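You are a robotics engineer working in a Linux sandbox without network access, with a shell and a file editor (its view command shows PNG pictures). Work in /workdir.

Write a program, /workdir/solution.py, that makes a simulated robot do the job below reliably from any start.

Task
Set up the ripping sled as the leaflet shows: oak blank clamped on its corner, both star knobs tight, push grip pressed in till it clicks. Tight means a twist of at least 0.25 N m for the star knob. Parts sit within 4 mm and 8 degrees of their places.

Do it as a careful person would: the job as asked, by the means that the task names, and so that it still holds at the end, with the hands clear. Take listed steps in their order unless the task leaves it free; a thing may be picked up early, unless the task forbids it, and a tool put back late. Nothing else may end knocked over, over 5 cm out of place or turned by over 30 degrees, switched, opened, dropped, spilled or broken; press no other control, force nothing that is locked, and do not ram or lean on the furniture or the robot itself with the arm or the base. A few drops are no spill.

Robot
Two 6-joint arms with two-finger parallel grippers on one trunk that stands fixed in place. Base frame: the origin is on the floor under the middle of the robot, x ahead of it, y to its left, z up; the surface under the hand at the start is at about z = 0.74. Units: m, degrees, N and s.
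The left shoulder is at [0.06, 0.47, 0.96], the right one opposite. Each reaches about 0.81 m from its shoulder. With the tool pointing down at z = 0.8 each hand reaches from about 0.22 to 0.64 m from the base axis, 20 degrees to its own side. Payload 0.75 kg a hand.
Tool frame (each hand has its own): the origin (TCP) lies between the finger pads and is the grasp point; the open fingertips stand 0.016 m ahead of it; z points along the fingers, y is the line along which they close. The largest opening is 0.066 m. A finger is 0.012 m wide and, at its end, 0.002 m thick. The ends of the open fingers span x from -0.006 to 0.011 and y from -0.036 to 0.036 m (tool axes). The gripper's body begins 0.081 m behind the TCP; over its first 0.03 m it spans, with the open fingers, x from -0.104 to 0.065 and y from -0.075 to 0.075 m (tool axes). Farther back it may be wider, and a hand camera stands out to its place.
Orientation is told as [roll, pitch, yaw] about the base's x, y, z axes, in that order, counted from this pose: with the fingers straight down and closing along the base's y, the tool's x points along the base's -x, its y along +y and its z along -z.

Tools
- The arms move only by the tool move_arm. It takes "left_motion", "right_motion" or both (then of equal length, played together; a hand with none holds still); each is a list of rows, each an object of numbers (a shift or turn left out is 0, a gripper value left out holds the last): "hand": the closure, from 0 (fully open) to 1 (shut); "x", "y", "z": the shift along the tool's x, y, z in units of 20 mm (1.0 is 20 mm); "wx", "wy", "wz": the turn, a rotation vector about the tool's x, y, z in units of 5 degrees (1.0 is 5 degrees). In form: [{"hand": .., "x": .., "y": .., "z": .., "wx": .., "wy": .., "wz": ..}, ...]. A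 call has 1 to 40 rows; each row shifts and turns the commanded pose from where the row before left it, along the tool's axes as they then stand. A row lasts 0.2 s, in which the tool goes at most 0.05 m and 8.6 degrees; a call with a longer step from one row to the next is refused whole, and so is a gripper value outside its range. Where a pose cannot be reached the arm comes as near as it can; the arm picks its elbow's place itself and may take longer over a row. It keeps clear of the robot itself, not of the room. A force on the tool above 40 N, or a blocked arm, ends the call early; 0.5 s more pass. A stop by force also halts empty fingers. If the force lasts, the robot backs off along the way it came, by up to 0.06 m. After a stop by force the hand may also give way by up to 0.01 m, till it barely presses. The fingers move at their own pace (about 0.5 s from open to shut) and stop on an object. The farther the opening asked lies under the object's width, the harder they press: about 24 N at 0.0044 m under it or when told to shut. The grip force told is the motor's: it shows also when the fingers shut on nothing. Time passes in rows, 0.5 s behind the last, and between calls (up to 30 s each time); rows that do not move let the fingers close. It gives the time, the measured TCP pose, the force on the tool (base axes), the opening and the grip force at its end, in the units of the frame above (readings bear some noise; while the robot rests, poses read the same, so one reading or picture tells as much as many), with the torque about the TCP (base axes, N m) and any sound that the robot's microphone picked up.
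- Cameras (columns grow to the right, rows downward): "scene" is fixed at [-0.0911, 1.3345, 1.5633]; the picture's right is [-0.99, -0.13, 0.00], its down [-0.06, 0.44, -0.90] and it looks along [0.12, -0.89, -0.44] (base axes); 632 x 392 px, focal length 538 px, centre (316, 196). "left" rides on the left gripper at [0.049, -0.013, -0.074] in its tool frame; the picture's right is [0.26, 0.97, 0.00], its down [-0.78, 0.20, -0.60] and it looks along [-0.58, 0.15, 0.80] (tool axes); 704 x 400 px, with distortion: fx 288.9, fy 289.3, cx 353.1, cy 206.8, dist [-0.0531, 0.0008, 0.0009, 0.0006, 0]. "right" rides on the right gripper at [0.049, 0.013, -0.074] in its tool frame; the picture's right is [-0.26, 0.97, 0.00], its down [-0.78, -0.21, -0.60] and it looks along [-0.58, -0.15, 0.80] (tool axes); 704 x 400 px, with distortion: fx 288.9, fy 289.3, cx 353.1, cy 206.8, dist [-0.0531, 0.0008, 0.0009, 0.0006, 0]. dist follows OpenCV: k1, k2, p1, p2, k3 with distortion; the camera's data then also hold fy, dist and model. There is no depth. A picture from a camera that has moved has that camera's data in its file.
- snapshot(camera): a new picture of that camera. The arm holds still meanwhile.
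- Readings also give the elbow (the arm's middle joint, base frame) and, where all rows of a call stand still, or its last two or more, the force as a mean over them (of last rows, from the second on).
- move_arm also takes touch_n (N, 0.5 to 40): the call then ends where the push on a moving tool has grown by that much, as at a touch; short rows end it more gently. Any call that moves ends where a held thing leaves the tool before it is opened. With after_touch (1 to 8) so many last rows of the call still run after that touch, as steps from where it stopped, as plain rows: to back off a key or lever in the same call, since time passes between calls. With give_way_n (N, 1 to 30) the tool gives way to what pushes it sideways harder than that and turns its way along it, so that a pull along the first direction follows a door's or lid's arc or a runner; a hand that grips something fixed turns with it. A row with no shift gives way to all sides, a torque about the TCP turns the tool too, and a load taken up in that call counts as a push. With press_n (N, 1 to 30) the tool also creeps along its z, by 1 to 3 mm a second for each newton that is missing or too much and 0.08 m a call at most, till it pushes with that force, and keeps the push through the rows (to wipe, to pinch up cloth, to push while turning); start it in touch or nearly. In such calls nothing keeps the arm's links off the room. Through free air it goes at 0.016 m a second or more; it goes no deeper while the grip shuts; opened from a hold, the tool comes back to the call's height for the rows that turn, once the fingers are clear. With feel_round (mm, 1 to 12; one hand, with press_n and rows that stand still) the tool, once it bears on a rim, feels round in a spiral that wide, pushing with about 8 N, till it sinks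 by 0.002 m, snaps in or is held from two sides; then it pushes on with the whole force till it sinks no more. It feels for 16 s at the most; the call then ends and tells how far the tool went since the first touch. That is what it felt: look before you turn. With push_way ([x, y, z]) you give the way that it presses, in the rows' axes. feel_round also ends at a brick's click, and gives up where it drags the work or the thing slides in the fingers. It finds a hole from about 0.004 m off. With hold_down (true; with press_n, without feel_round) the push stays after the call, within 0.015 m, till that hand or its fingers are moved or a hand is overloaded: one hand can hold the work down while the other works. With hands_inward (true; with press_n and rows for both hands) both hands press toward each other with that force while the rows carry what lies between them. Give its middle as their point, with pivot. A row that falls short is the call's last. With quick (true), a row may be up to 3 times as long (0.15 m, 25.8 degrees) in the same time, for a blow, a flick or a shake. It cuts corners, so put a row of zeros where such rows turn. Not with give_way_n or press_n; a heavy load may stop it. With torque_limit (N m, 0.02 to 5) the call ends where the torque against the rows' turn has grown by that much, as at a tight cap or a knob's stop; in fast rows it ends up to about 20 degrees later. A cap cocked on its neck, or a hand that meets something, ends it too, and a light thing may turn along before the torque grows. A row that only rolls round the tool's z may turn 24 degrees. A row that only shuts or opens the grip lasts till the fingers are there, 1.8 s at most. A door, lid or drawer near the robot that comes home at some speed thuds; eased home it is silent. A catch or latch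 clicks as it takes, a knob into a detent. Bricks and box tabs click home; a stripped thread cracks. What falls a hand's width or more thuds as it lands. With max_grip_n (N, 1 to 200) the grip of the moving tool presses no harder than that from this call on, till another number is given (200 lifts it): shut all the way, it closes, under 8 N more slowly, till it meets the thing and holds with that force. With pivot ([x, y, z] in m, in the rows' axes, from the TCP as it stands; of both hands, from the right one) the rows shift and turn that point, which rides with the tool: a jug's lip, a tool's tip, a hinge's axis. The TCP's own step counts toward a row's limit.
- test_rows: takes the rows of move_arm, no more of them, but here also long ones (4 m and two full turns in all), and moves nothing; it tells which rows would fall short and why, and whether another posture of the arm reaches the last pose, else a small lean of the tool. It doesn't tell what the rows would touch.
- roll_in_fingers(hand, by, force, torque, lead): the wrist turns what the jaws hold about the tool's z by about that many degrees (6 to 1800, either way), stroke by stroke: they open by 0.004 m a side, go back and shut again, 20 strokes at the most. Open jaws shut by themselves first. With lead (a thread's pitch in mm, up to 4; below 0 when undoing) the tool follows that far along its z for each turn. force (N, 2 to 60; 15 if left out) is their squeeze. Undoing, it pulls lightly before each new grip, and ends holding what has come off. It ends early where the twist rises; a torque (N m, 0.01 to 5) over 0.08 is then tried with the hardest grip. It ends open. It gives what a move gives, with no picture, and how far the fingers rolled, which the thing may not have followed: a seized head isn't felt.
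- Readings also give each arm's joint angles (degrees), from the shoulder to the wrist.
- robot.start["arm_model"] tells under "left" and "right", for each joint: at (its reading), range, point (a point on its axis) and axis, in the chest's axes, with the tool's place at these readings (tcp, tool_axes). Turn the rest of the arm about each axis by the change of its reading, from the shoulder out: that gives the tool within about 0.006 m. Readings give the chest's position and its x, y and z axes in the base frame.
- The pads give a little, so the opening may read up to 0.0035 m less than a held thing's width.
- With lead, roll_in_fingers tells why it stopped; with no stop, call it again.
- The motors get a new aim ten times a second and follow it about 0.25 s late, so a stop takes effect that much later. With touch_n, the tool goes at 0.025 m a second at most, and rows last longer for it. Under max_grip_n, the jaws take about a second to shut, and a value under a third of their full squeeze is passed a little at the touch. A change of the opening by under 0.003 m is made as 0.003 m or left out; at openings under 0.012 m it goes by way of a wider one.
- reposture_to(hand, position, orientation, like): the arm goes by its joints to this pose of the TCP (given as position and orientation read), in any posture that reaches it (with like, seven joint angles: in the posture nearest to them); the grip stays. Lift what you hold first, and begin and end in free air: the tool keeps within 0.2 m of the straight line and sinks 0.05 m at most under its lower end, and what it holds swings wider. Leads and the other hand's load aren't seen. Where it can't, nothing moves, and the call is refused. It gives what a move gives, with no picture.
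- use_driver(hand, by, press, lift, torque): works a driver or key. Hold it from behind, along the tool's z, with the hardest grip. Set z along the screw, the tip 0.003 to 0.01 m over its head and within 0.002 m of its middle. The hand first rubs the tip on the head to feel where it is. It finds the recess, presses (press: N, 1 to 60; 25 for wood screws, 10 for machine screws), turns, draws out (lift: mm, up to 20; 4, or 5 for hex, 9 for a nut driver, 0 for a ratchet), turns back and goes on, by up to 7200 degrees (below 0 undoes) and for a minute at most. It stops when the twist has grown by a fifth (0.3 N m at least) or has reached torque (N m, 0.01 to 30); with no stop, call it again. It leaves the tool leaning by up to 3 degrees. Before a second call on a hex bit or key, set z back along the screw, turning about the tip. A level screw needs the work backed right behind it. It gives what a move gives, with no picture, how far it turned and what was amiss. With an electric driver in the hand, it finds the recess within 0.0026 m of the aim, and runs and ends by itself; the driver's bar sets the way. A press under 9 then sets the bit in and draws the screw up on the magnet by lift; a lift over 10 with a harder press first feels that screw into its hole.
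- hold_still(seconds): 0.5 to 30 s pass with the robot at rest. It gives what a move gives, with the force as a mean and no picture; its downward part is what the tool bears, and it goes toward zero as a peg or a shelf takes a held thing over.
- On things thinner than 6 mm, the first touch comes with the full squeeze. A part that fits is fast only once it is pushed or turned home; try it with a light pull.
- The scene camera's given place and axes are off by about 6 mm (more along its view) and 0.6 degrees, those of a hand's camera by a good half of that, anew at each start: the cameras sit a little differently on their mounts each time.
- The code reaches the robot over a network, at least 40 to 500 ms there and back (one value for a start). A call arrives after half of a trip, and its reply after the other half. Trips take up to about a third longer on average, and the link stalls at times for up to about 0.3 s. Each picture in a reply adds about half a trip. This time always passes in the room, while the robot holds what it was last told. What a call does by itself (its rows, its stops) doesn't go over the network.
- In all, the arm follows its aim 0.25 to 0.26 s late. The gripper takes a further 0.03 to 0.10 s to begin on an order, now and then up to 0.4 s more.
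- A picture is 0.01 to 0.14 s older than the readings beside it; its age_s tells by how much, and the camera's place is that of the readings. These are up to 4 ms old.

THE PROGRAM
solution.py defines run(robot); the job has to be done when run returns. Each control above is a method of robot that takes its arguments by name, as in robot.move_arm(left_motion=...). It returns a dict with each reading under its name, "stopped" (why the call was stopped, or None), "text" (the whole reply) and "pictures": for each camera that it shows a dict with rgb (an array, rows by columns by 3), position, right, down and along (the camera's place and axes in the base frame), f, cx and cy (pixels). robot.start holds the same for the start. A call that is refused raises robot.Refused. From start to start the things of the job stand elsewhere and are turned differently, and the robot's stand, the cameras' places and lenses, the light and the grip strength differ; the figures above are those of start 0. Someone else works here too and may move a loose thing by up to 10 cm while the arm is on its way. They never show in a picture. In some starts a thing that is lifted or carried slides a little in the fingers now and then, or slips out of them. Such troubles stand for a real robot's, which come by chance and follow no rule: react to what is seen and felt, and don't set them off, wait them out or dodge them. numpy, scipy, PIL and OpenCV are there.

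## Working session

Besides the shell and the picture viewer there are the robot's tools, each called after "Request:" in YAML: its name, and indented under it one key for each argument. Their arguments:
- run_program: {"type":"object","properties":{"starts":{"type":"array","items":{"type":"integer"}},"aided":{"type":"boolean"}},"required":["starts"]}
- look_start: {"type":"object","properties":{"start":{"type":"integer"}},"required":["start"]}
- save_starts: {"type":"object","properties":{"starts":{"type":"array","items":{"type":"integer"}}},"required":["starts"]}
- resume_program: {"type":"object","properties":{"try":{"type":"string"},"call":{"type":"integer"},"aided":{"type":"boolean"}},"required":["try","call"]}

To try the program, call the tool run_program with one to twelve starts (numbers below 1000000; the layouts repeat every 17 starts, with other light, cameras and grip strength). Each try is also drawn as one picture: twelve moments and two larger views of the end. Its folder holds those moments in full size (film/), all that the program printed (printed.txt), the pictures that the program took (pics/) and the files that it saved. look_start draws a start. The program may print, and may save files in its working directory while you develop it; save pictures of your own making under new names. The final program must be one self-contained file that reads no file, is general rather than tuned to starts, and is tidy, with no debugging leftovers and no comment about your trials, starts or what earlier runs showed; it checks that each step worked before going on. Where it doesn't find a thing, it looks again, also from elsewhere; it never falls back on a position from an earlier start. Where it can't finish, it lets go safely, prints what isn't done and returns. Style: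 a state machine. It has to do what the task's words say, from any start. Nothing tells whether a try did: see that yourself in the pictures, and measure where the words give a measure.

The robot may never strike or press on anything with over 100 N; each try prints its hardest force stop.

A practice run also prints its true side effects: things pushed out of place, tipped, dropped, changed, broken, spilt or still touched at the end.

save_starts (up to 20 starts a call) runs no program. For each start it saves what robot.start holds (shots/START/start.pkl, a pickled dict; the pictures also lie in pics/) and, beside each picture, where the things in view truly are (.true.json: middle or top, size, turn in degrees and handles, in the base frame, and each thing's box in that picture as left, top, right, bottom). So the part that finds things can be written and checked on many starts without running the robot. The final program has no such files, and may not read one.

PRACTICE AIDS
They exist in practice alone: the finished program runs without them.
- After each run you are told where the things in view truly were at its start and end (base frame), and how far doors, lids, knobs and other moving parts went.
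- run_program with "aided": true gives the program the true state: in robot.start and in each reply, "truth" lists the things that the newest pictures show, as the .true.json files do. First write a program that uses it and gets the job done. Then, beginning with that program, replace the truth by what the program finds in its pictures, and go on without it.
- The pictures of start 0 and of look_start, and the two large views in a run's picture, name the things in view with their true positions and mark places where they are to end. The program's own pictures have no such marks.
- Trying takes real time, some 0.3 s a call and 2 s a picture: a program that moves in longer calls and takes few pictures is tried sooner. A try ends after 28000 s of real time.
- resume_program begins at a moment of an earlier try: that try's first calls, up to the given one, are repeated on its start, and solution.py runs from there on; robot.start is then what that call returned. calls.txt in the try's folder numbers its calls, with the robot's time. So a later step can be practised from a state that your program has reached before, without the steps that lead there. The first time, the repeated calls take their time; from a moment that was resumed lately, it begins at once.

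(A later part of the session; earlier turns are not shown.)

```bash
cd /workdir && cat src/i_plan.py
```

```text
from h_find import *


# ---------------------------------------------------------------- grasps and plans

SLACK = 8 * MM
PITCH = 1.25 * MM
GAZE = unit([-0.55, 0, 1])
CORNERS = np.vstack([skin(spans, 1000) for spans in GRIPPER_BOXES]) * MM


class Seat:
    """A part's place on the sled, the part in it, if any, and whether all is done there.

    depth: how far down the part goes into it; ease: the height at which the hand lets go; sweep: through how many
    of the part's equal turns the hand has to turn it after that.
    """

    def __init__(self, kind, x, y, z, depth, ease=2, sweep=0, roll=0):
        self.kind, self.depth, self.ease, self.sweep = kind, depth * MM, ease * MM, sweep
        self.pose = frame(rot_y(roll * DEG), mm(x, y, z))
        self.thing, self.done, self.turned, self.stroke, self.tight = None, False, 0.0, None, False

    @property
    def height(self):
        """How far a knob still has to be screwed down."""
        return self.ease - PITCH * self.turned / (2 * math.pi)


class Hold:
    """A grasp of one arm: the tool's pose in the part's frame, the part's width there, and the cost so far.

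    shallow: the fingertips are set on what the part lies on before they shut.
    """

    def __init__(self, arm, kind, grasp, width, cost):
        self.arm, self.kind, self.grasp, self.width, self.cost = arm, kind, grasp, width, cost
        self.shut, self.least, self.shallow = grasp, width, kind is WASHER and apply(grasp, FINGER_TIP * MM)[:, 2].min() > MM
        self.widest = np.abs(apply(inv(grasp), kind.cloud)[:, 1]).max() < width / 2 + 2 * MM or kind is BAR

    def way_out(self, tools):
        """The way that the open hand leaves the part: straight up where the part lets it, else along the fingers."""
        return np.where(self.widest & (np.abs(tools[..., 2:3, 1]) < 0.3), UP, -tools[..., :3, 2])


def span(points):
    """The least opening at which the fingers keep clear of points in the tool's frame; infinite if the palm doesn't."""
    x, y, z = points.T / MM
    x0, x1, flare = (np.interp(-z, -FINGER_SECTIONS[:, 0], column) for column in FINGER_SECTIONS[:, 1:4].T)
    return 2 * MM * (np.abs(y) - flare)[(z < 16) & (x > x0) & (x < x1)].max(initial=0) if z.min() > -60 else np.inf


def edge_grasps(tilt):
    """Further grasps of a washer at one tilt: nearer to the pads' edges, and by their lower corners alone."""
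    R, corner = rot_y(tilt) @ DOWN, np.clip(tilt / (30 * DEG), -0.8, 0.8) * -4.85 * MM
    origins = [(UP * MM - R @ (PAD + mm(aside, 0, short)), demerit)
               for aside, short, demerit in ((0, 1, 1.5), (0, 2, 4), (-3, 0, 2), (3, 0, 2), (-5.5, 0, 5), (5.5, 0, 5))]
    origins.append(((-R[0] @ [TIP_X + corner, 0, TIP], 0, (1.6 - (FINGER_TIP @ R[2]).min()) * MM), 4 + (tilt / (8 * DEG)) ** 2))
    return [(frame(R, origin), 24 * MM, demerit) for origin, demerit in origins]


@functools.lru_cache(None)
def grasps(kind):
    """The grasps all round each of the kind's pinches, with their widths and demerits."""
    found = [grasp for tilt in range(-60, 61, 6) for grasp in edge_grasps(tilt * DEG)] if kind is WASHER else []
    points = kind.shape.cloud(32)
    for point, axis, width, demerit in kind.pinches:
        across = {"x": rot_z(90 * DEG), "y": np.eye(3), "z": rot_x(90 * DEG)}[axis]
        for flip, angle in itertools.product(circle(2), circle(60)):
            R = across @ rot_y(angle) @ DOWN @ rot_z(flip)
            grasp = frame(R, mm(*point) - R @ PAD)
            cloud = apply(inv(grasp), points)
            if (0 < span(cloud) <= (width + 1.6) * MM
                    and all(np.abs(kind.alike @ grasp - other).max((1, 2)).min() > 5e-4 for other, _, _ in found)):
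                found.append((grasp, width * MM, demerit))
    return found


def poise(hold, table, tools):
    """How awkward the tool's tilt is at these poses; infinite where it is too flat, or meets the table or the platform."""
    tips = np.vstack(on_fingers(FINGER_TIP, hold.width + SLACK))
    ahead, high = (tools[:, k, :3] @ CORNERS.T + tools[:, k, 3:] for k in (0, 2))
    low = np.minimum((tools[:, 2, :3] @ tips.T).min(1) + tools[:, 2, 3], high.min(1) - BODY_MARGIN)
    fine = (tools[:, 2, 2] < -0.42) & (low > table + 0.8 * MM) & ((ahead > PLATFORM[0]) | (high > PLATFORM[1])).all(1)
    tilt = np.arccos(-tools[:, 2, 2].clip(-1, 1))
    return np.where(fine, (tilt / (32 * DEG)) ** 2 + np.maximum(0.8 + tools[:, 2, :3] @ GAZE, 0), np.inf)


def strain(hold, space, tools, rise, rough=False):
    """How awkward it is to take up or set down a part with the tool at these poses; infinite where it won't do.

    The part goes straight up or down by rise. A rough reckoning doesn't heed what stands on the table.
    """
    flat = tools.reshape(-1, 4, 4)
    cost, poised = np.full(len(flat), np.inf), poise(hold, space.table, flat)
    at = np.flatnonzero(poised < np.inf)
    if not len(at):
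        return cost.reshape(tools.shape[:-2])
    ways = np.repeat(flat[at][None], 3, 0)
    ways[1, :, :3, 3] += 0.035 * hold.way_out(flat[at])
    ways[2, :, 2, 3] += rise
    q, spare = hold.arm.joints(ways)
    spare, room = spare.min(0), hold.arm.room(q).min(0)
    ok = (spare > 5 * MM) & (room > 10 * DEG) & (np.ptp(q, axis=0).max(-1) < 1)
    at, ways = at[ok], ways[:, ok]
    cost[at] = poised[at] + 4 * np.maximum(1 - spare[ok] / 0.025, 0) ** 2 + 3 * np.maximum(1 - room[ok] / (28 * DEG), 0) ** 2
    if len(at) and not rough:
        steps = [ways[0] + share * (ways[k] - ways[0]) for k, share in ((0, 0), (1, 0.3), (1, 0.7), (2, 0.3), (2, 1))]
        clear = space.gripper(np.array(steps), hold.width + SLACK).min(0)
        between = space.clear(ways[0], np.vstack(on_fingers(FINGER_SKIN[FINGER_SKIN[:, 2] < 0], max(hold.least - SLACK, 0))))
        cost[at] += np.where((clear > 0.7 * MM) & (between > 0), 5 * np.maximum(1 - clear / (7 * MM), 0) ** 2, np.inf)
    return cost.reshape(tools.shape[:-2])


def throughout(costs, count):
    """For each entry along the last axis, the worst of it and the next so many, going round."""
    return np.max([np.roll(costs, -k, -1) for k in range(count + 1)], 0)


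class Plan:
    """A part, its hold, the pose at which to let go of it, the seat there if any, and the cost of the whole way."""

    def __init__(self, thing=None, hold=None, target=None, seat=None, cost=np.inf):
        self.thing, self.hold, self.target, self.seat, self.cost = thing, hold, target, seat, cost


def cheapest(plans):
    return min(plans, key=lambda plan: plan.cost, default=Plan())


class Planner:
    """Plans a part's way to a seat: at once if one hand can do it, else by a stop on the way."""

    LIFT = 0.045

    def __init__(self, arms, space, sled, thing, toll=0):
        self.arms, self.space, self.sled, self.thing, self.kind, self.toll = arms, space, sled, thing, thing.kind, toll

    def reach(self, hold, poses, seat=None, rough=False):
        """For each pose of the part: the hold's cost with the strain there, and the best of the equal turns."""
        turns = self.kind.as_good[::-1]
        tools = poses[:, None] @ turns @ hold.shut
        costs = strain(hold, self.space, tools, seat.depth - seat.ease + 0.02 if seat else self.LIFT, rough)
        if self.kind is WASHER and not seat and self.thing.carrier not in self.arms:
            costs[~self.frees(hold, tools, poses[:, None, 2, 3])] = np.inf
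        costs = throughout(costs, seat.sweep if seat else 0)
        return hold.cost + costs.min(1), turns[costs.argmin(1)]

    def frees(self, hold, tools, levels):
        """Whether the fingers get a washer at these levels off what it lies on: set on that, or else without catching it."""
        if hold.shallow:
            tips = on_fingers(FINGER_TIP, hold.width + 1.5 * SLACK)
            return self.space.bears(tools, tips[0], levels - 3 * MM) | self.space.bears(tools, tips[1], levels - 3 * MM)
        return self.space.clear(tools, np.vstack(on_fingers(FINGER_TIP, hold.width - SLACK / 2))) > 0

    def over(self, seat):
        return shift(z=seat.ease) @ self.sled @ seat.pose

    def holds(self, seat=None, shunned=()):
        """All ways to take the part where it is, or to hold it in a seat; those like one that failed cost more."""
        pose, found = self.over(seat) if seat else self.thing.pose, []
        for arm in self.arms:
            for grasp, width, demerit in grasps(self.kind):
                (cost,), (turn,) = self.reach(Hold(arm, self.kind, grasp, width, demerit), pose[None], seat)
                if cost < np.inf:
                    found.append(Hold(arm, self.kind, turn @ grasp, width, cost))
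        if not found and not seat:
            found = self.skewed()
        for hold, failed in itertools.product(found, shunned):
            hold.cost += 2.0 * (norm(gap(pose @ hold.grasp, failed) / [1, 1, 1, 30, 30, 30]) < 0.012)
        return sorted(found, key=lambda hold: hold.cost)

    def skewed(self):
        """Ways to take a part that is hard to reach: short of its middle, or askew so that the fingers turn it as they shut."""
        pose, options = self.thing.pose, []
        swept = np.vstack([apply(shift(z=-z) @ pose, self.kind.cloud[::2]) for z in mm(0, 6, 12, 24)])
        yaws, leans, backs, rises = np.array(list(itertools.product(
            np.radians(range(-48, 49, 8)), np.radians([-9, 0, 9]), mm(0, 5, 10, 14), mm(0, 3.5)))).T
        turns = np.array([frame(rot_z(yaw) @ rot_x(lean)) for yaw, lean in zip(yaws, leans)])
        for grasp, width, demerit in grasps(self.kind):
            tools, costs = pose @ self.kind.alike @ grasp, demerit + 6 * abs(yaws) + 12 * abs(leans) + 400 * (backs + rises)
            for tool in tools[(tools[:, 2, 2] < -0.5) & (np.abs(tools[:, 2, 1]) < 0.13)]:
                pad = frame(rot_z(heading(tool[:3, 1]) - 90 * DEG), apply(tool, PAD))
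                shut = np.repeat(tool[None], len(backs), 0)
                shut[:, :3, 3] -= backs[:, None] * tool[:3, 2] * [1, 1, 0] - rises[:, None] * UP
                askew = pad @ turns @ inv(pad) @ shut
                for arm in self.arms:
                    rough = costs + strain(Hold(arm, self.kind, grasp, width, 0), self.space, askew, self.LIFT, True)
                    options += [(rough[k], costs[k], arm, askew[k], shut[k], width) for k in np.flatnonzero(rough < np.inf)]
        found = []
        for _, cost, arm, askew, shut, width in sorted(options, key=lambda option: option[0])[:3000]:
            wide = max(span(apply(inv(askew), swept)), width) if len(found) < 24 else np.inf
            if wide < OPEN - SLACK and span(apply(shift(z=2 * MM) @ inv(shut) @ pose, self.kind.cloud)) > 0.8 * width:
                hold = Hold(arm, self.kind, inv(pose) @ askew, wide, cost)
                hold.widest, hold.shut, hold.least = True, inv(pose) @ shut, width
                hold.cost += strain(hold, self.space, askew, self.LIFT)
                found += [hold] if hold.cost < np.inf else []
        return found

    def direct(self, holds, seat):
        best = Plan()
        for hold in holds:
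            if hold.cost < best.cost:
                (cost,), (turn,) = self.reach(hold, self.over(seat)[None], seat)
                if cost < best.cost:
                    best = Plan(self.thing, hold, self.sled @ seat.pose @ turn, seat, cost)
        return best

    def stops(self, way):
        """The poses in which the part could be set down this way on free spots of the table, and their demerits."""
        cells = tuple(np.argwhere(self.space.open[::10, ::10] > 0.016).T * 10)
        spots = np.array([shift(x, y, self.space.table) for x, y in zip(Space.X[cells], Space.Y[cells])]).reshape(-1, 1, 4, 4)
        upright = abs(way[2, 2]) > 0.99
        yaws = [0] if upright and len(self.kind.as_good) >= 24 else circle(24)[:24 // (self.kind.turns if upright else 1)]
        turned = np.array([frame(rot_z(yaw)) @ shift(*-apply(way, self.kind.middle)[:2]) @ way for yaw in yaws])
        poses = (spots @ turned).reshape(-1, 4, 4)
        room = self.space.room(poses, self.kind.cloud[::9])
        return poses[room > 10 * MM], 3 * np.maximum(1 - room[room > 10 * MM] / 0.035, 0)

    def fitness(self, hold, way):
        """A hold's cost together with its least awkwardness when the part lies this way."""
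        poses = shift(x=0.5, z=self.space.table) @ way @ self.kind.as_good
        return hold.cost + poise(hold, self.space.table, poses @ hold.shut).min()

    def fittest(self, holds, way):
        """The holds that best suit the part when it lies this way."""
        costs = np.array([self.fitness(hold, way) for hold in holds])
        return [holds[k] for k in np.argsort(costs)[:24] if costs[k] < np.inf]

    def righting(self):
        """The holds with which the part could go on to a further stop, in its usual rest."""
        holds = [Hold(arm, self.kind, *grasp) for arm in self.arms for grasp in grasps(self.kind)]
        for hold in holds:
            hold.cost = 14 + self.fitness(hold, self.kind.rests[0])
        return holds

    def detour(self, poses, number):
        """A guess at what is left to do from poses of this rest that no hand can take the part to its seat from."""
        return 25 + 20 * number + 40 * np.max([np.linalg.norm(poses[..., :3, 3] - arm.shoulder, axis=-1) for arm in self.arms], 0)

    def by_stop(self, holds, ends, number):
        """The best way by a stop in one of the part's rests; failing that, a stop that eases the way."""
        way, pose = self.kind.rests[number], self.thing.pose
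        holds, ends, (poses, demerits) = self.fittest(holds, way), self.fittest(ends, way), self.stops(way)
        if not holds or not len(poses):
            return Plan()
        ends += self.fittest(self.righting(), way) if number else []
        demerits += 2 + 2 * number + (4 if self.kind in (POST, WASHER) else 0)
        detour = self.detour(poses, number)
        if self.thing.carrier not in self.arms:
            detour[detour > self.detour(pose, self.kind.lying(pose)) - 2] = np.inf

        def costs(chosen, rough):
            down = [self.reach(hold, poses[chosen], rough=rough) for hold in holds]
            onward = [self.reach(hold, poses[chosen], rough=rough)[0] for hold in ends]
            return np.array([cost for cost, _ in down]) + np.min(onward + [detour[chosen]], 0) + demerits[chosen], down

        order, best = np.argsort(costs(np.arange(len(poses)), True)[0].min(0)), Plan()
        for chosen in (order[:30], order[30:200:5], order[200:2000:50]):
            if len(chosen) and best.cost > 15:
                total, down = costs(chosen, False)
                h, k = np.unravel_index(total.argmin(), total.shape)
                best = cheapest([best, Plan(self.thing, holds[h], poses[chosen[k]] @ down[h][1][k], None, total[h, k])])
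        return best

    def indirect(self, holds, seat):
        """The best way by a stop on the table."""
        ends, best = self.holds(seat), Plan()
        for number in range(1 if self.kind is WASHER else len(self.kind.rests)):
            if best.cost > 4 + 2 * number:
                best = cheapest([best, self.by_stop(holds, ends, number)])
        return best

    def way(self, holds, seat):
        """The best way; one by a stop has to be better by the toll."""
        plan = self.direct(holds, seat)
        other = Plan() if plan.cost < 7 + self.toll else self.indirect(holds, seat)
        return other if other.cost + self.toll < plan.cost else plan

    def stroke(self, seat):
        """The hold with which to start the best clockwise stroke round a knob in its seat, and the stroke's angle."""
        pose, turns = self.sled @ seat.pose, np.array([frame(rot_z(-a)) for a in circle(36)])
        strokes = []
        for arm in self.arms:
            for grasp, width, _ in grasps(self.kind):
                costs = strain(Hold(arm, self.kind, grasp, width, 0), self.space, pose @ turns @ grasp, 0.02)
                for count in (4, 6, 9, 12, 15, 18, 24):
                    worst = throughout(costs, count) + 40 / count
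                    strokes.append((Hold(arm, self.kind, turns[worst.argmin()] @ grasp, width, worst.min()), count * 10 * DEG))
        return min(strokes, key=lambda stroke: stroke[0].cost)


class Foreman:
    """Settles which part is moved next, and where to."""

    def __init__(self, rig, steps):
        self.rig, self.steps = rig, steps
        self.shunned, self.prospects, self.stops = [], {}, collections.Counter()

    def seats(self, kind):
        return next(step for step in self.steps if step[0].kind is kind)

    def loose(self, kind):
        seated = [seat.thing for step in self.steps for seat in step]
        return [thing for thing in self.rig.things if thing.kind is kind and thing not in seated]

    def astray(self, thing):
        """Whether a loose part lies on the sled."""
        return (np.abs(apply(inv(self.rig.sled.pose), thing.middle)[:2]) < mm(65, 150)).all()

    def planner(self, thing, gone=(), ghosts=()):
        """A planner for a thing, as if some things were gone and some seats were filled."""
        sled = self.rig.sled.pose
        space = self.rig.chart([thing, *gone], [(seat.kind.shape, sled @ seat.pose) for seat in ghosts])
        return Planner(self.rig.arms, space, sled, thing, 2 * self.stops[thing.kind])

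    def before(self, step):
        return [seat for earlier in self.steps[:self.steps.index(step)] for seat in earlier if not seat.thing]

    def next_move(self, seats):
        """The plan to follow next, given the seats whose turn it is; None if there is none."""
        due = self.loose(seats[0].kind)
        return (self.rescue() or self.unblock([thing for thing in due if not self.planner(thing, due).holds()])
                or self.deliver(seats) or self.unblock(due))

    def rescue(self):
        """A plan to move a later part now, or what is in its way, if the parts before it would put it out of reach."""
        for step in self.steps:
            ghosts = self.before(step)
            for thing in self.loose(step[0].kind) if ghosts else ():
                fresh = thing not in self.prospects
                if fresh:
                    gone = [other for seat in ghosts for other in self.loose(seat.kind)]
                    holds = self.planner(thing, gone, ghosts + step[:2 * len(step) - 2]).holds()
                    self.prospects[thing] = holds[0].cost if holds and not self.astray(thing) else np.inf
                prospect, plan = self.prospects[thing], Plan()
                holds = self.planner(thing).holds(shunned=self.shunned) if prospect > 8 else []
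                if holds and holds[0].cost < max(prospect - 3, 2 * prospect - 13):
                    planner = self.planner(thing, ghosts=ghosts)
                    plan = cheapest(planner.indirect(holds, seat) for seat in step)
                elif fresh and prospect == np.inf:
                    plan = self.unblock([thing]) or plan
                if plan.cost < 20 + prospect:
                    say("rescue", thing.kind.name, float(prospect), float(plan.cost))  #dev
                    del self.prospects[thing]
                    self.prospects.pop(plan.thing, None)
                    return plan
        return None

    def deliver(self, seats):
        """The plan that best gets a loose part on its way to one of these seats, with an eye to its twin."""
        plans = {}
        for thing in self.loose(seats[0].kind):
            planner = self.planner(thing)
            holds = planner.holds(shunned=self.shunned)
            plans.update({(thing, seat): (planner, holds, planner.direct(holds, seat)) for seat in seats})

        def cost(pair):
            rest = sum(min(plans[other][2].cost, 12) for other in plans if not set(other) & set(pair))
            far = norm(pair[0].middle - apply(self.rig.sled.pose, pair[1].pose[:3, 3]))
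            return min(plans[pair][2].cost, 12) + 0.99 * rest + 0.01 * far - 24 * self.astray(pair[0])

        for thing, seat in sorted(plans, key=cost):
            planner, holds, _ = plans[thing, seat]
            plan = planner.way(holds, seat)
            if plan.hold:
                return plan
        return None

    def removable(self, thing):
        """The seated parts that can come off again, in the leaflet's order backwards; of two, the nearer to a thing first."""
        side = apply(inv(self.rig.sled.pose), thing.middle)[1]
        filled = [seat for step in self.steps[::-1] for seat in (step if side > 0 else step[::-1]) if seat.thing]
        return [seat.thing for seat in itertools.takewhile(lambda seat: seat.kind is not GRIP, filled)
                if all(seat.pose[1, 3] * other.pose[1, 3] < 0 for other in filled if other.kind is KNOB)]

    def unblock(self, things):
        """A plan to move another part that keeps the hands from one of these: a loose one, or else one that is seated."""
        for thing in [thing for thing in things if not self.planner(thing).holds()]:
            loose = [other for step in self.steps for other in self.loose(step[0].kind) if other is not thing]
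            nearest = sorted(loose, key=lambda other: norm(other.middle - thing.middle))[:5]
            for gone in [[other] for other in nearest] + list(itertools.accumulate([part] for part in self.removable(thing))):
                holds, other = self.planner(thing, gone).holds(), gone[0]
                if holds:
                    hand = [(box_shape(200, 200, 3), shift(*(thing.pose @ holds[0].grasp)[:2, 3], self.rig.table))]
                    planner = Planner(self.rig.arms, self.rig.chart([other], hand), self.rig.sled.pose, other)
                    plan = planner.indirect(self.planner(other).holds(shunned=self.shunned), self.seats(other.kind)[0])
                    if plan.hold:
                        self.vacate(other)
                        return plan
        return None

    def vacate(self, thing):
        """Counts a part as loose again."""
        for seat in self.seats(thing.kind):
            if seat.thing is thing:
                seat.thing, seat.done, seat.tight = None, False, False
```

```bash
cd /workdir && cat src/l_job.py && cat src/z_dev.py && cat build.py
```

```text
from k_hands import *


# ---------------------------------------------------------------- the job

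def pair(kind, x, y, z, depth, **more):
    return [Seat(kind, x, side * y, z, depth, **more) for side in (1, -1)]


def leaflet():
    """The leaflet's steps in their order, each with its seats."""
    return [pair(VEE, -32, 70, -8, 8), pair(STOP, -32, 129, -14, 14), [Seat(GRIP, 38, 0, -12.8, 13)],
            pair(POST, 44, 70, -13, 13), [Seat(BLANK, -32, 0, 29, 30, roll=45)], pair(BAR, 10, 70, 50, 26),
            pair(WASHER, 10, 70, 66, 10, ease=5.5), pair(KNOB, 10, 70, 67.5, 8.5, ease=7.3, sweep=4)]


# Where to aim beside a seat's middle, try after try, in millimetres.
ROSETTE = mm((0, 0), (0, 0), (0, 1.3), (0, -1.3), (1.3, 0), (-1.3, 0))


class Job:
    """The state machine. Each state is a method that gives the next one."""

    MOST_TROUBLES = 10
    MOST_SEARCHES = 3
    MOST_STOPS = 12
    MOST_STATES = 900

    def __init__(self, robot):
        self.rig, self.steps = Hands(robot), leaflet()
        self.foreman = Foreman(self.rig, self.steps)
        self.plan, self.seat, self.seated, self.trouble, self.lost = Plan(), None, None, None, None
        self.troubles = self.doubts = self.tries = self.searches = 0

    def run(self, state):
        for _ in range(self.MOST_STATES):
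            say(state.__name__.upper(), "t", round(LOG.get("clock", 0)))  #dev
            keep(self, state)  #dev
            try:
                state = state()
            except (Trouble, ValueError) as trouble:
                say("TROUBLE", trouble, "" if isinstance(trouble, Trouble) else "CRASH" + traceback.format_exc())  #dev
                self.trouble, self.troubles = trouble, self.troubles + 1
                state = self.recover if self.troubles <= self.MOST_TROUBLES else None
            if state is None:
                break
        self.finish()

    def open_seats(self):
        return next(filter(None, ([seat for seat in step if not seat.done] for step in self.steps)), [])

    def survey(self):
        """Finds the sled, sets the arms by it, and finds the parts and what else stands on the table."""
        sights = self.rig.calibrate()
        self.rig.take_stock(sights)
        self.rig.map_table(sights)
        self.rig.fill_gaps(sights)
        return self.choose

    def choose(self):
        """Settles what is to be done next."""
        seats, foreman = self.open_seats(), self.foreman
        if not seats:
            return None
        self.seat, self.tries = next((seat for seat in seats if seat.thing), seats[0]), 0
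        if self.seat.thing:
            return self.click if self.seat.kind is GRIP else self.tighten if self.seat.tight else self.screw
        if max(foreman.stops.values(), default=0) > self.MOST_STOPS:
            self.trouble = f"no hand gets the {self.seat.kind.name} to its seat"
            return None
        if self.searches >= self.MOST_SEARCHES:
            return None
        if not self.rig.missing and not foreman.loose(self.seat.kind):
            self.rig.missing.append(Thing(self.seat.kind, self.rig.sled.pose))
        if self.rig.missing:
            return self.seek
        self.plan = foreman.next_move(seats)
        if self.plan is None:
            self.plan = Plan()
            raise Lost(foreman.loose(self.seat.kind)[0])
        tell_plan(self.plan)  #dev
        return self.fetch

    def seek(self):
        """Looks for a part that is missing; one that isn't needed yet is looked for again when its turn comes."""
        thing = self.rig.missing[0]
        if not self.rig.seek(thing.kind, thing.middle, self.searches) and thing.kind is self.seat.kind:
            self.searches += 1
            raise Trouble(f"the {thing.kind.name} isn't to be found")
        self.rig.missing.remove(thing)
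        return self.choose

    def fetch(self):
        """Takes the part up."""
        plan = self.plan
        self.foreman.shunned.append(plan.thing.pose @ plan.hold.grasp)
        if self.rig.take(plan.thing, plan.hold, self.doubts > 1):
            self.doubts = 0
            return self.carry
        self.foreman.shunned.pop()
        self.doubts += 1
        return self.choose

    def carry(self):
        """Brings the part over its goal; plans anew if it has slid in the fingers or the sled has moved."""
        rig, plan = self.rig, self.plan
        thing, hold, sled = plan.thing, plan.hold, rig.sled.pose
        over = shift(z=plan.seat.depth if plan.seat else 0)
        sight = rig.hover(thing, hold, over @ plan.target)
        if plan.seat and thing.kind is not BLANK and rig.fix(sight, 21) is None:
            rig.regain(hold.arm)
            rig.hover(thing, hold, over @ rig.sled.pose @ inv(sled) @ plan.target)
        if plan.seat:
            plan.target = rig.sled.pose @ inv(sled) @ plan.target
        slid = gap(hold.shut, inv(thing.local))
        if norm(slid[3:]) > 7 * DEG or norm(slid[:3]) > 5 * MM or norm(gap(sled, rig.sled.pose)[:2]) > 8 * MM:
            hold.grasp = hold.shut = inv(thing.local)
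            hold.cost = 0.0
            planner, seats = self.foreman.planner(thing), self.foreman.seats(thing.kind)
            other = planner.way([hold], plan.seat) if plan.seat else planner.indirect([hold], seats[0])
            if other.hold:
                self.plan = other
                tell_plan(self.plan)  #dev
                return self.carry
        return self.insert if plan.seat else self.set_down

    def set_down(self):
        """Puts the part on the table, to be taken anew."""
        self.foreman.stops[self.plan.thing.kind] += 1
        self.rig.set_down(self.plan.thing, self.plan.hold, self.plan.target)
        return self.choose

    def insert(self):
        """Puts the part into its seat and lets go of it."""
        rig, plan = self.rig, self.plan
        thing, hold, self.seat = plan.thing, plan.hold, plan.seat
        self.seated, aside = inv(rig.sled.pose) @ plan.target, ROSETTE[self.tries % len(ROSETTE)]
        self.tries, rig.link.clicked = self.tries + 1, False
        put_in = rig.start_thread if thing.kind is KNOB else rig.insert
        if not put_in(thing, hold, plan.seat, self.seated, aside) and not (thing.kind is GRIP and rig.link.clicked):
            if self.tries > len(ROSETTE):
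                raise Trouble(f"the {thing.kind.name} doesn't go in")
            hold.arm.sync()
            hold.arm.glide(shift(z=plan.seat.depth + 0.01 + (plan.target - thing.pose)[2, 3]) @ hold.arm.pose(), 0.006)
            plan.target = rig.sled.pose @ self.seated
            return self.carry
        thing.place(thing.pose, rig.gauge)
        rig.withdraw(hold)
        if thing.kind is KNOB:
            self.seat.thing = thing
            return self.screw
        return self.check

    def check(self):
        """Looks whether the part sits in its seat; if it doesn't, it counts as loose again."""
        rig, plan = self.rig, self.plan
        clicked = plan.thing.kind is GRIP and rig.link.clicked
        if not rig.is_seated(plan.hold.arm, plan.thing, self.seated) and not clicked:
            raise Trouble(f"the {plan.thing.kind.name} isn't in its seat")
        self.seat.thing = plan.thing
        return self.click if plan.thing.kind is GRIP and not clicked else self.tick

    def tick(self):
        """Ticks the seat off."""
        say("DONE", self.seat.kind.name)  #dev
        self.seat.done, self.foreman.shunned, self.foreman.stops = True, [], collections.Counter()
        self.troubles = self.searches = 0
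        return self.choose

    def click(self):
        """Presses the push grip in till it clicks."""
        if not self.rig.push_home(self.seat.thing, self.seat):
            raise Trouble("the push grip hasn't clicked")
        return self.tick

    def take_knob(self):
        """Takes hold of the knob on its stud for a stroke; gives the hold, the stroke's angle and the knob's axis."""
        rig, seat = self.rig, self.seat
        if seat.stroke is None:
            seat.stroke = self.foreman.planner(seat.thing).stroke(seat)
            say("STROKE", seat.stroke[0].arm.side, seat.stroke[1] / DEG, float(seat.stroke[0].cost), "tilt", math.degrees(math.acos(-seat.stroke[0].grasp[2, 2])))  #dev
        hold, angle = seat.stroke
        return hold, angle, rig.regrip(seat.thing, hold, shift(z=max(seat.height, 0)) @ seat.pose)

    def screw(self):
        """Gives the knob one stroke."""
        rig, seat = self.rig, self.seat
        hold, angle, point = self.take_knob()
        hold.arm.bear(2, point)
        went = rig.orbit(hold.arm, point, angle, 0.02, 2, **({"torque_limit": 0.2} if seat.height < 0.7 * PITCH else {}))
        seat.turned += went
        say("   turned", seat.turned / DEG)  #dev
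        rig.release(hold)
        if seat.height < -seat.ease:
            raise Trouble("the star knob doesn't get tight")
        return self.tighten if went < angle - 4 * DEG else self.screw

    def tighten(self):
        """Turns the knob on till it is tight. The other knob, if that was tight before, is then tried once more."""
        rig, seat = self.rig, self.seat
        hold, _, point = self.take_knob()
        went, twist = rig.tighten(hold.arm, point)
        seat.turned += went
        say("   TWIST", twist, "after", went / DEG, "in all", seat.turned / DEG)  #dev
        rig.release(hold)
        if twist < 1.6 * TIGHT:
            return self.screw
        rig.leave()
        if seat.height > 3 * MM:
            raise Trouble("the star knob binds before it is down")
        for twin in self.steps[-1]:
            twin.done = twin.done and seat.tight
        seat.tight = True
        return self.tick

    def recover(self):
        """Gets the hands free after a trouble."""
        rig = self.rig
        if len(rig.things) < 2:
            return self.survey
        self.lost = self.trouble.thing if isinstance(self.trouble, Lost) else None
        for arm in rig.arms:
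            arm.sync()
            load, pinching = rig.load(arm), arm.hand > 0.9 and arm.width > 4 * MM
            if load and pinching and load is not self.lost:
                return self.put_aside
            if pinching:
                arm.grip(min(arm.width + 12 * MM, OPEN))
            self.lost = load or self.lost
        rig.leave()
        return self.write_off if self.lost else self.choose

    def put_aside(self):
        """Plans to set down the part that a hand still holds after a trouble."""
        thing, hold = self.plan.thing, self.plan.hold
        self.rig.bare[footprints([Thing(thing.kind, self.plan.target)], self.rig.table, 0.01)] = False
        self.rig.lift(thing, hold, 0.03)
        hold.grasp, hold.shut, hold.cost = inv(thing.local), inv(thing.local), 0.0
        plan = self.foreman.planner(thing).indirect([hold], self.foreman.seats(thing.kind)[0])
        self.plan, self.tries = plan if plan.hold else self.plan, 0
        return self.carry

    def write_off(self):
        """Deals with a part that isn't where it was: one that fell right over its seat may have dropped into it."""
        rig, plan, lost = self.rig, self.plan, self.lost
        if lost.carrier in rig.arms and plan.seat and norm((lost.pose - plan.target)[:2, 3]) < 0.02:
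            lost.place(lost.pose)
            self.seat, self.seated = plan.seat, inv(rig.sled.pose) @ plan.target
            return self.check
        if not any(seat.thing is lost and seat.turned > 4 * math.pi for seat in self.steps[-1]):
            self.foreman.vacate(lost)
            rig.miss(lost)
        return self.choose

    def finish(self):
        """Lets go of all, takes the hands away, and tells what isn't done."""
        rig = self.rig
        try:
            for arm in rig.arms:
                if rig.load(arm):
                    rig.lower(rig.load(arm), shift(z=rig.table), 0)
                    rig.load(arm).place(rig.load(arm).pose)
                if arm.hand > 0.9:
                    arm.grip(min(arm.width + 12 * MM, OPEN))
            rig.leave()
            for arm in rig.arms:
                rig.park(arm)
        except Trouble as trouble:
            print("The hands couldn't be taken away:", trouble)
        undone = [seat.kind.name for step in self.steps for seat in step if not seat.done]
        print(f"Not done: {', '.join(undone)} ({self.trouble})" if undone else "The sled is set up.")


def run(robot):
    return debug(robot)  #dev
    job = Job(robot)
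    job.run(job.survey)
import pickle, io, time, traceback, os  #dev
ALL = {kind.name: kind for kind in KINDS + [SLED]}  #dev
RESUME = None  #dev
def PATCH(job):  #dev
    if job.plan.hold: job.plan.hold.__dict__.setdefault("shallow", False)  #dev
    if not hasattr(job.rig, "missing"): job.rig.missing = [Thing(job.missed[0], shift(*job.missed[1]) @ shift(*-job.missed[0].middle))] if job.missed else []  #dev
class Saver(pickle.Pickler):  #dev
    def persistent_id(self, o):  #dev
        if isinstance(o, Kind): return o.name  #dev
        if isinstance(o, (Space, Trouble, Sight)): return "none"  #dev
        if isinstance(o, dict) and "pictures" in o: return "reply"  #dev
        if o is LOG["robot"]: return "robot"  #dev
        if o is LOG.get("clutter") or o is LOG.get("bare"): return "clutter" if o is LOG["clutter"] else "bare"  #dev
class Loader(pickle.Unpickler):  #dev
    def persistent_load(self, name): return ALL.get(name) or LOG.get(name)  #dev
    def find_class(self, module, name): return globals()[name] if name in globals() and name[0].isupper() else super().find_class(module, name)  #dev
def flat(o):  #dev
    return type(o).__name__, o.__dict__  #dev
def rebuild(name):  #dev
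    return globals()[name].__new__(globals()[name])  #dev
def keep(job, state):  #dev
    import sys, types  #dev
    module = sys.modules.setdefault(Job.__module__, types.ModuleType(Job.__module__)); module.__dict__.update({k: v for k, v in globals().items() if isinstance(v, type)})  #dev
    LOG["clutter"], LOG["bare"] = job.rig.clutter, job.rig.bare  #dev
    f = io.BytesIO(); Saver(f).dump(job); LOG.setdefault("keeps", {})[LOG["count"]] = (state.__name__, f.getvalue())  #dev
def tell_plan(plan):  #dev
    tilt = lambda T: round(math.degrees(math.acos(min(1, -T[2, 2]))))  #dev
    say("PLAN", plan.thing.kind.name, plan.thing.middle / MM, plan.hold.arm.side, "tilt", tilt(plan.thing.pose @ plan.hold.grasp), ">" if plan.seat else "~", tilt(plan.target @ plan.hold.grasp), "pad", apply(plan.hold.grasp, PAD) / MM, "cost", float(plan.cost), "to", plan.target[:3, 3] / MM)  #dev
def debug(robot):  #dev
    LOG["robot"], LOG["reply"] = robot, robot.start; t0 = time.process_time()  #dev
    if not RESUME:  #dev
        job = Job(robot); state = job.survey  #dev
    else:  #dev
        old = min((pickle.load(open(f"/workdir/v/ck/{name}.pkl", "rb")) for name in RESUME), key=lambda old: abs(old["clock"] - robot.start["clock"])); LOG.update(clutter=old["clutter"], bare=old["bare"], count=old["call"])  #dev
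        job = Loader(io.BytesIO(old["data"])).load(); PATCH(job); job.rig.remap(); state = getattr(job, old["state"]); say("RESUMED", old["call"], old["clock"], robot.start["clock"])  #dev
    try:  #dev
        job.run(state)  #dev
    except Exception:  #dev
        say("CRASH", traceback.format_exc())  #dev
    finally:  #dev
        say("END cpu", round(time.process_time() - t0), "t", round(LOG.get("clock", 0)))  #dev
        del LOG["robot"], LOG["reply"]; pickle.dump(LOG, open("log.pkl", "wb")); open("log.txt", "w").write("\n".join(LOG["text"]) + "\n")  #dev
        print("\n".join(line[:150] for line in LOG["text"] if any(w in line for w in ("TROUBLE", "END", "NOT IN", "REFUSED", "SLID", "TWIST")) ) + "".join(line[-700:] for line in LOG["text"] if "CRASH" in line))  #dev
"""python build.py [final] [lastletter extra.py ...]: lines ending in #dev are dropped from the final build"""
import sys,glob,re
args=sys.argv[1:]; final=bool(args) and args[0]=='final'; args=args[final:]
out=[]
files=sorted(glob.glob('/workdir/src/[a-z]_*.py'))
if args: files=[f for f in files if f.split('/')[-1][0]<=args[0]]+args[1:]
for f in files:
    s=open(f).read(); s=re.sub(r'^from [a-z]_\w+ import \*\n+','',s)
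    if final: s='\n'.join(l for l in s.split('\n') if not l.rstrip().endswith('#dev'))
    out.append(s.strip('\n'))
open('/workdir/solution.py','w').write('\n\n\n'.join(out)+'\n')
```

```bash
cd /workdir && cat src/h_find.py
```

```text
from g_space import *


# ---------------------------------------------------------------- finding things

NO_MATCH = Match(np.eye(4), np.zeros((6, 6)), 0.0, 0)


def best(matches):
    return max(matches, key=lambda match: match.merit, default=NO_MATCH)


def surest(matches):
    return sorted(matches, key=lambda match: -match.sureness)


class Thing:
    """A thing on the table, in a hand, or in its seat on the sled."""

    def __init__(self, kind, pose, carrier=None):
        self.kind = kind
        self.place(pose, carrier)

    def place(self, pose, carrier=None, snug=False):
        """It is at this pose, and from now on rides with the carrier, if any; a snug one can't move on it."""
        self.carrier, self.local, self.snug = carrier, inv(carrier.pose()) @ pose if carrier else pose, snug

    @property
    def pose(self):
        return self.carrier.pose() @ self.local if self.carrier else self.local

    @property
    def middle(self):
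        return apply(self.pose, self.kind.middle)


def bodies(things, but=None):
    return [(thing.kind.shape, thing.pose) for thing in things if thing is not but]


def likeness(view, tint):
    """How much each pixel has this tint; no tint at all stands for black. Glare makes a strong tint paler."""
    colour, way, full = view.colour(), np.float32(unit(tint)), norm(tint)
    strength = np.clip(colour[..., :2] @ way, 0.75 * full if full > 0.5 else full, full)
    off = np.linalg.norm(colour[..., :2] - strength[..., None] * way, axis=2) / (0.045 + 0.14 * strength)
    return np.exp(-0.5 * off ** 2) * (1 if any(tint) else np.clip(-colour[..., 2] / 0.25 - 0.4, 0, 1))


def from_above(sight, image, height):
    """The image laid on a level plane, cell by cell; zero where it doesn't reach."""
    x, y = Space.X[::4, ::4], Space.Y[::4, ::4]
    seen = apply(inv(sight.camera), np.stack([x, y, np.full(x.shape, height)], -1))
    covered = (seen[..., 2] > 0.55 * np.hypot(seen[..., 0], seen[..., 1])) & (np.linalg.norm(seen, axis=2) < 0.62)
    at = np.dstack([sight.view.pixels(seen), covered]).astype(np.float32)
    at = cv2.warpAffine(at, np.array([[4.0, 0, 0], [0, 4, 0]]), Space.X.shape[::-1])
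    return cv2.remap(image, np.where(at[..., 2:] > 0.999, at[..., :2], np.float32(-9)), None, cv2.INTER_NEAREST)


def colour_seeds(kind, way, sights, floor, taken, count):
    """The places on the table where the pictures show the most of this kind's colour within its footprint."""
    middle, level = apply(way, kind.middle), floor + np.median(apply(way, kind.cloud)[:, 2])
    total = sum(from_above(sight, np.float32(np.dstack([likeness(sight.view, kind.tint) * sight.view.free,
                                                        sight.view.free])), level) for sight in sights)
    plan = total[..., 0] / (total[..., 1] + 0.4 + len(sights) / 12) * ~taken
    footprint = (apply(way, kind.cloud) - middle)[:, :2]
    half = int(kind.radius / Space.CELL) + 6
    yaws, responses = np.arange(0, 180, 6 if kind.radius > 0.045 else 30) * DEG, []
    for yaw in yaws:
        inside = np.zeros((2 * half + 1,) * 2, np.float32)
        corners = np.rint((footprint @ rot_z(yaw)[:2, :2].T)[:, ::-1] / Space.CELL + half).astype(np.int32)
        cv2.fillConvexPoly(inside, cv2.convexHull(corners), 1)
        around = cv2.dilate(inside, np.ones((9, 9))) - inside
        responses.append(cv2.filter2D(plan, -1, inside / inside.sum() - 0.7 * around / around.sum()))
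    best, seeds = np.max(responses, 0), []
    while len(seeds) < count and best.max() > 0.12:
        cell = np.unravel_index(best.argmax(), best.shape)
        spot = (Space.X[cell], Space.Y[cell], floor)
        seeds.append(frame(rot_z(yaws[np.argmax([response[cell] for response in responses])]), spot))
        best[np.hypot(Space.X - spot[0], Space.Y - spot[1]) < max(0.025, kind.radius / 2)] = 0
    return seeds


def nearest(sights, kind, spot, count):
    """The sights that show the most of a thing at this spot from nearest by."""
    ring = spot + np.c_[polygon(0.7 * kind.radius), np.full(12, 0.01)]
    worth = []
    for sight in sights:
        seen = apply(inv(sight.camera), ring)
        worth.append((sight.view.shows(sight.view.pixels(seen)) & (seen[:, 2] > 0.03)).mean() / norm(seen.mean(0)))
    return [sights[k] for k in np.argsort(worth)[::-1][:count] if worth[k] > 1.1]


def resting(kind, pose, across, turn, rise, lean):
    """How far a resting thing may be from a pose, in its own axes; millimetres and degrees."""
    change = adjoint(inv(pose) @ shift(*apply(pose, kind.middle)))
    return change @ spread(across, across, rise, lean, lean, turn) @ change.T


def squared(kind, pose, table):
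    """The nearest pose in which a thing rests squarely on the table, the rail or the sled; None if it is far from any."""
    way = kind.rests[kind.lying(pose)]
    ups = (way @ kind.alike)[:, 2, :3] @ pose[:3, :3].T
    up, middle = ups[ups[:, 2].argmax()], apply(pose, kind.middle)
    heights = table + apply(way, kind.middle)[2] + mm(0, 12, 21)
    height = heights[np.abs(heights - middle[2]).argmin()]
    if up[2] < math.cos(9 * DEG) or abs(height - middle[2]) > 4.5 * MM:
        return None
    return frame(rot(np.cross(up, UP)) @ pose[:3, :3], [*middle[:2], height]) @ shift(*-kind.middle)


def lay_over(kind, pose, cov, sights, others, widths=(4, 2.5, 1.5, 1, 0.8)):
    return fit([(sight.view, sight.camera, others) for sight in sights], kind.shape, pose, cov, widths)


def search(kind, way, seed, reach, sights, others, keep=2):
    """Looks for a thing that lies this way within reach of the seed, and gives its best matches."""
    sights = nearest(sights, kind, seed[:3, 3], 6)
    if not sights:
        return []
    if kind.radius > 0.045:
        yaws = [a + half for a in range(-8, 9, 4) for half in (0, 180)[:3 - kind.turns]]
    else:
        upright = abs(way[2, 2]) > 0.99
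        yaws = [0] if upright and kind.round else np.arange(0, 360 / (kind.turns if upright else 1), 12)
    steps = np.arange(-reach, reach + MM, 3 * MM)
    shifts = np.array([shift(x, y) for x in steps for y in steps])
    poses, scores = [], []
    for yaw in yaws:
        pose = seed @ frame(rot_z(yaw * DEG)) @ shift(*-apply(way, kind.middle)[:2]) @ way
        poses.append(shifts @ pose)
        scores.append(sum(scan(sight.view, kind.shape, inv(sight.camera) @ pose, inv(pose) @ poses[-1],
                               5 if norm(sight.camera[:3, 3] - seed[:3, 3]) > 0.22 else 9, 80) for sight in sights[:3]))
    return [lay_over(kind, pose, resting(kind, pose, 4, 6, *((3, 7) if kind.leans else (1, 0.3))), sights, others)
            for pose in peaks(np.concatenate(scores), np.concatenate(poses), keep, 9 * MM)]


def roam(sight, shape, pose, cov, others, reach=42):
    """Looks for the sled within so many millimetres, and some degrees, of a pose."""
    steps, heights = np.linspace(-reach, reach, 15), (-20, 0, 20) if cov[2, 2] > (3 * MM) ** 2 else (0,)
    motions = np.array([frame(rot_z(a * DEG), mm(x, y, z))
                        for a in range(-12, 13, 3) for x in steps for y in steps for z in heights])
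    scores = scan(sight.view, shape, inv(sight.camera) @ pose, motions, 13)
    return best(fit([(sight.view, sight.camera, others)], shape, pose, cov, (8, 5, 3, 2, 1.2, 0.8, 0.8), pose @ motion)
                for motion in peaks(scores, motions, 4, reach / 5 * MM))


def find_sled(sight, shape, table, cov):
    """The best match for the sled anywhere in a picture."""
    seeds = colour_seeds(SLED, SLED.rests[0], [sight], table, np.zeros(Space.X.shape, bool), 2)
    return best(roam(sight, shape, seed @ frame(rot_z(turn)) @ SLED.rests[0], cov, []) for seed in seeds for turn in circle(2))


def tinted(kind, pose, sights):
    """How much of this kind's colour the pictures show at a pose."""
    inner = apply(pose, 0.6 * kind.cloud[::5] + 0.4 * kind.middle)
    values = []
    for sight in nearest(sights, kind, apply(pose, kind.middle), 4):
        row, col, shown = sight.view.cell(sight.view.pixels(apply(inv(sight.camera), inner)))
        values += list(likeness(sight.view, kind.tint)[row[shown], col[shown]])
    return np.mean(values) if values else 0.0


def footprints(things, table, margin=0.0):
    heights = np.zeros(Space.X.shape, np.float32)
    for shape, pose in bodies(things):
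        Space.stamp(heights, shape, shift(z=-table) @ pose)
    return cv2.distanceTransform(np.uint8(heights < MM), cv2.DIST_L2, 3) * Space.CELL <= margin


def apart(kind, pose, thing):
    """Whether a thing of this kind at this pose is clear of another one's inside."""
    inner = apply(inv(thing.pose) @ pose, 0.5 * (kind.cloud[::4] + kind.middle))
    within = np.any([(inner @ planes[:, :3].T < planes[:, 3]).all(1) for planes, _ in thing.kind.shape.solids], 0)
    return within.mean() < 0.15 and (thing.kind is not kind or norm(apply(pose, kind.middle) - thing.middle) > 0.014)


def is_new(kind, match, sights, known):
    """Whether there is room for a thing of this kind at a match, and its colour; a close match needs less of that."""
    least = np.interp(match.sureness, (0.5, 0.7), (0.4, 0.15))
    return (all(apart(kind, match.pose, thing) for thing in known)
            and (not any(kind.tint) or tinted(kind, match.pose, sights) > least))


def seeds_for(kind, sights, table, known, count):
    """Where to look for so many things of a kind as they are laid out: each a way to lie, a spot and the reach round it."""
    if kind is WASHER:
        return [(way, thing.pose @ shift(x, 0, 12 * MM - 1.4 * way[2, 3]), 24 * MM)
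                for way in kind.rests for thing in known if thing.kind is RAIL for x in mm(-24, 24)]
    way, taken, spares = kind.rests[0], footprints(known, table), 3 if kind.radius > 0.045 else 11
    return [(way, seed, 12 * MM) for seed in colour_seeds(kind, way, sights, table, taken, count + spares)]


def find(kind, seeds, sights, known, count):
    """Up to so many things of this kind near the seeds that are not among the known ones."""
    others, found = bodies(known), []
    matches = [match for way, seed, reach in seeds for match in search(kind, way, seed, reach, sights, others)]
    for match in surest(matches):
        if len(found) >= count and is_new(kind, match, sights, known + found): say("   next", kind.name, match.merit, match.sureness, apply(match.pose, kind.middle) / MM); break  #dev
        if len(found) < count and match.sureness > 0.43 and is_new(kind, match, sights, known + found):
            found.append(Thing(kind, match.pose))
            say("found", kind.name, match.merit, match.sureness, found[-1].middle / MM, "lying", kind.lying(match.pose))  #dev
    return found


def lies(kind):
    """The turns in which a thing can lie on level ground, at small steps."""
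    step, turns = min(12 * DEG, 7 * MM / kind.radius), []
    for way in kind.rests[:1 if kind is WASHER else None]:
        alike = kind.turns if abs(way[2, 2]) > 0.99 else 1
        turns += [rot_z(yaw) @ way[:3, :3] for yaw in np.arange(0, (360 / alike - 4) * DEG, step)]
    return turns


def tumbles(kind):
    """Turns of all sorts; a washer that is seen on edge can't be told from any other edge."""
    turns = Rotation.random(500 if kind.round else 3000, random_state=0).as_matrix()
    return turns[np.abs(turns[:, 2, 2]) > 0.5] if kind is WASHER else turns


def fallen(kind, turns, spot, reach, sights, ground, propped):
    """The scores and the poses of the best guesses for a thing that lies on the ground within reach of a spot.

    A propped thing has to lie where the ground is uneven.
    """
    steps, marks, poses = np.arange(-reach, reach + MM, 4 * MM), [0.0], [np.eye(4)]
    spots = np.array([(spot[0] + x, spot[1] + y, ground.table) for x in steps for y in steps])
    sights = nearest(sights, kind, np.r_[spot[:2], ground.table], 3)
    tints = [cv2.blur(likeness(sight.view, kind.tint), (5, 5)) for sight in sights if any(kind.tint)]
    backs = [inv(sight.camera) for sight in sights]
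    for turn in turns if sights else ():
        cloud = (kind.cloud[::len(kind.cloud) // 50] - kind.middle) @ turn.T
        under = ground.heights[Space.cells(spots[:, None] + cloud)]
        middles = spots + np.outer((under - cloud[:, 2]).max(1), UP)
        if propped:
            middles = middles[np.ptp(ground.heights[Space.cells(spots[:, None] + 1.25 * cloud)], axis=1) > 2 * MM]
        if tints:
            cells = [sight.view.cell(sight.view.pixels(apply(back, middles))) for sight, back in zip(sights, backs)]
            shares = [(tint[row, col] - 0.22) * shown for tint, (row, col, shown) in zip(tints, cells)]
            middles = middles[sum(shares) > 0]
        if len(middles):
            pose = frame(turn, middles.mean(0)) @ shift(*-kind.middle)
            motions = np.tile(np.eye(4), (len(middles), 1, 1))
            motions[:, :3, 3] = (middles - middles.mean(0)) @ turn
            scores = np.mean([scan(sight.view, kind.shape, back @ pose, motions, 5 if norm(apply(back, spot)) > 0.22 else 9, 60)
                              for sight, back in zip(sights, backs)], 0)
            chosen = np.argsort(-scores)[:1 + 60 // len(turns)]
            marks, poses = marks + list(scores[chosen]), poses + list(pose @ motions[chosen])
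    return np.array(marks), np.array(poses)


def misfit(kind, pose, ground, known):
    """How far a thing at this pose would sink into the table or a known thing, or float over them."""
    points = apply(pose, kind.cloud[::3])
    sunk = [np.sort(thing.kind.shape.depth(apply(inv(thing.pose), points)))[-4] for thing in known]
    heights = points[:, 2] - ground.table
    return max(sunk + [-heights.min(), (heights - ground.heights[Space.cells(points)]).min()])


def likeliest(kind, poses, lean, sights, ground, known):
    """The matches, surest first, that these guesses lead to; the thing may lean by so many degrees."""
    others, matches = bodies(known), []
    for pose in poses:
        near = nearest(sights, kind, apply(pose, kind.middle), 4)
        match = lay_over(kind, pose, resting(kind, pose, 4, 8, 3, lean), near, others, (6, 4, 2.5, 1.5, 1, 0.8))
        match.bonus = 0.1 * (tinted(kind, match.pose, near) - 0.5) - 30 * max(misfit(kind, match.pose, ground, known) - 3 * MM, 0)
        on_edge = kind is WASHER and abs(match.pose[2, 2]) < math.cos(62 * DEG)
        if not on_edge and is_new(kind, match, sights, known):
            matches.append(match)
    return surest(matches)


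def pick_out(kind, spot, reach, sights, ground, known):
    """The best match for a thing that lies within reach of a spot in any way at all."""
    matches, middle = [NO_MATCH], shift(*kind.middle)
    for turns, propped, count in ((lies(kind), False, 12), (tumbles(kind), True, 40)):
        if matches[0].sureness < 0.6:
            guesses = peaks(*fallen(kind, turns, spot, reach, sights, ground, propped), count, 8 * MM)
            matches = surest(matches + likeliest(kind, guesses, 10 if propped else 5, sights, ground, known))
    for steps in np.random.default_rng(0).normal(0, np.r_[mm(2.5, 2.5, 2.5), [6 * DEG] * 3], (3, 8, 6)):
        if 0.25 < matches[0].sureness < 0.6:
            guesses = [matches[0].pose @ middle @ nudge(step) @ inv(middle) for step in steps]
            matches = surest(matches + likeliest(kind, guesses, 10, sights, ground, known))
    return matches[0]


def silhouettes(sight, things):
    """The pixels that these things cover, with a margin."""
    covered = np.zeros(sight.view.free.shape, np.uint8)
    for thing in things:
        seen = apply(inv(sight.camera) @ thing.pose, thing.kind.cloud[::3])
        seen = seen[seen[:, 2] > 0.5 * np.hypot(seen[:, 0], seen[:, 1])]
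        if len(seen):
            cv2.fillConvexPoly(covered, cv2.convexHull(np.rint(sight.view.pixels(seen)).astype(np.int32)), 1)
    return cv2.dilate(covered, np.ones((11, 11))) > 0


def carve(sights, table, things):
    """How high things that aren't known reach over each cell, and which cells were seen to be bare table."""
    votes = []
    for sight in sights:
        view = sight.view
        edged = cv2.GaussianBlur(cv2.dilate(view.edges()[0], cv2.getStructuringElement(cv2.MORPH_CROSS, (3, 3))), (0, 0), 1)
        marked = (np.linalg.norm(view.colour()[..., :2], axis=2) > 0.1) | (edged > 0.63)
        telling = (cv2.erode(view.free, np.ones((5, 5))) > 0) & ~silhouettes(sight, things)
        votes.append(np.uint8(np.dstack([marked & telling, ~marked & telling])))
    heights, standing, bare = np.zeros(Space.X.shape, np.float32), True, None
    for height in np.r_[2:40:6, 40:260:15] * MM:
        marks, clears = np.moveaxis(sum(from_above(sight, vote, table + height) for sight, vote in zip(sights, votes)), 2, 0)
        standing = standing & (marks >= 2) & (marks >= 3.0 * clears)
        heights[standing] = height * 1.25 + MM
        bare = (clears >= 2) & (clears >= 3.0 * marks) if bare is None else bare
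    return cv2.dilate(cv2.erode(heights, np.ones((2, 2))), np.ones((3, 3))), bare
```

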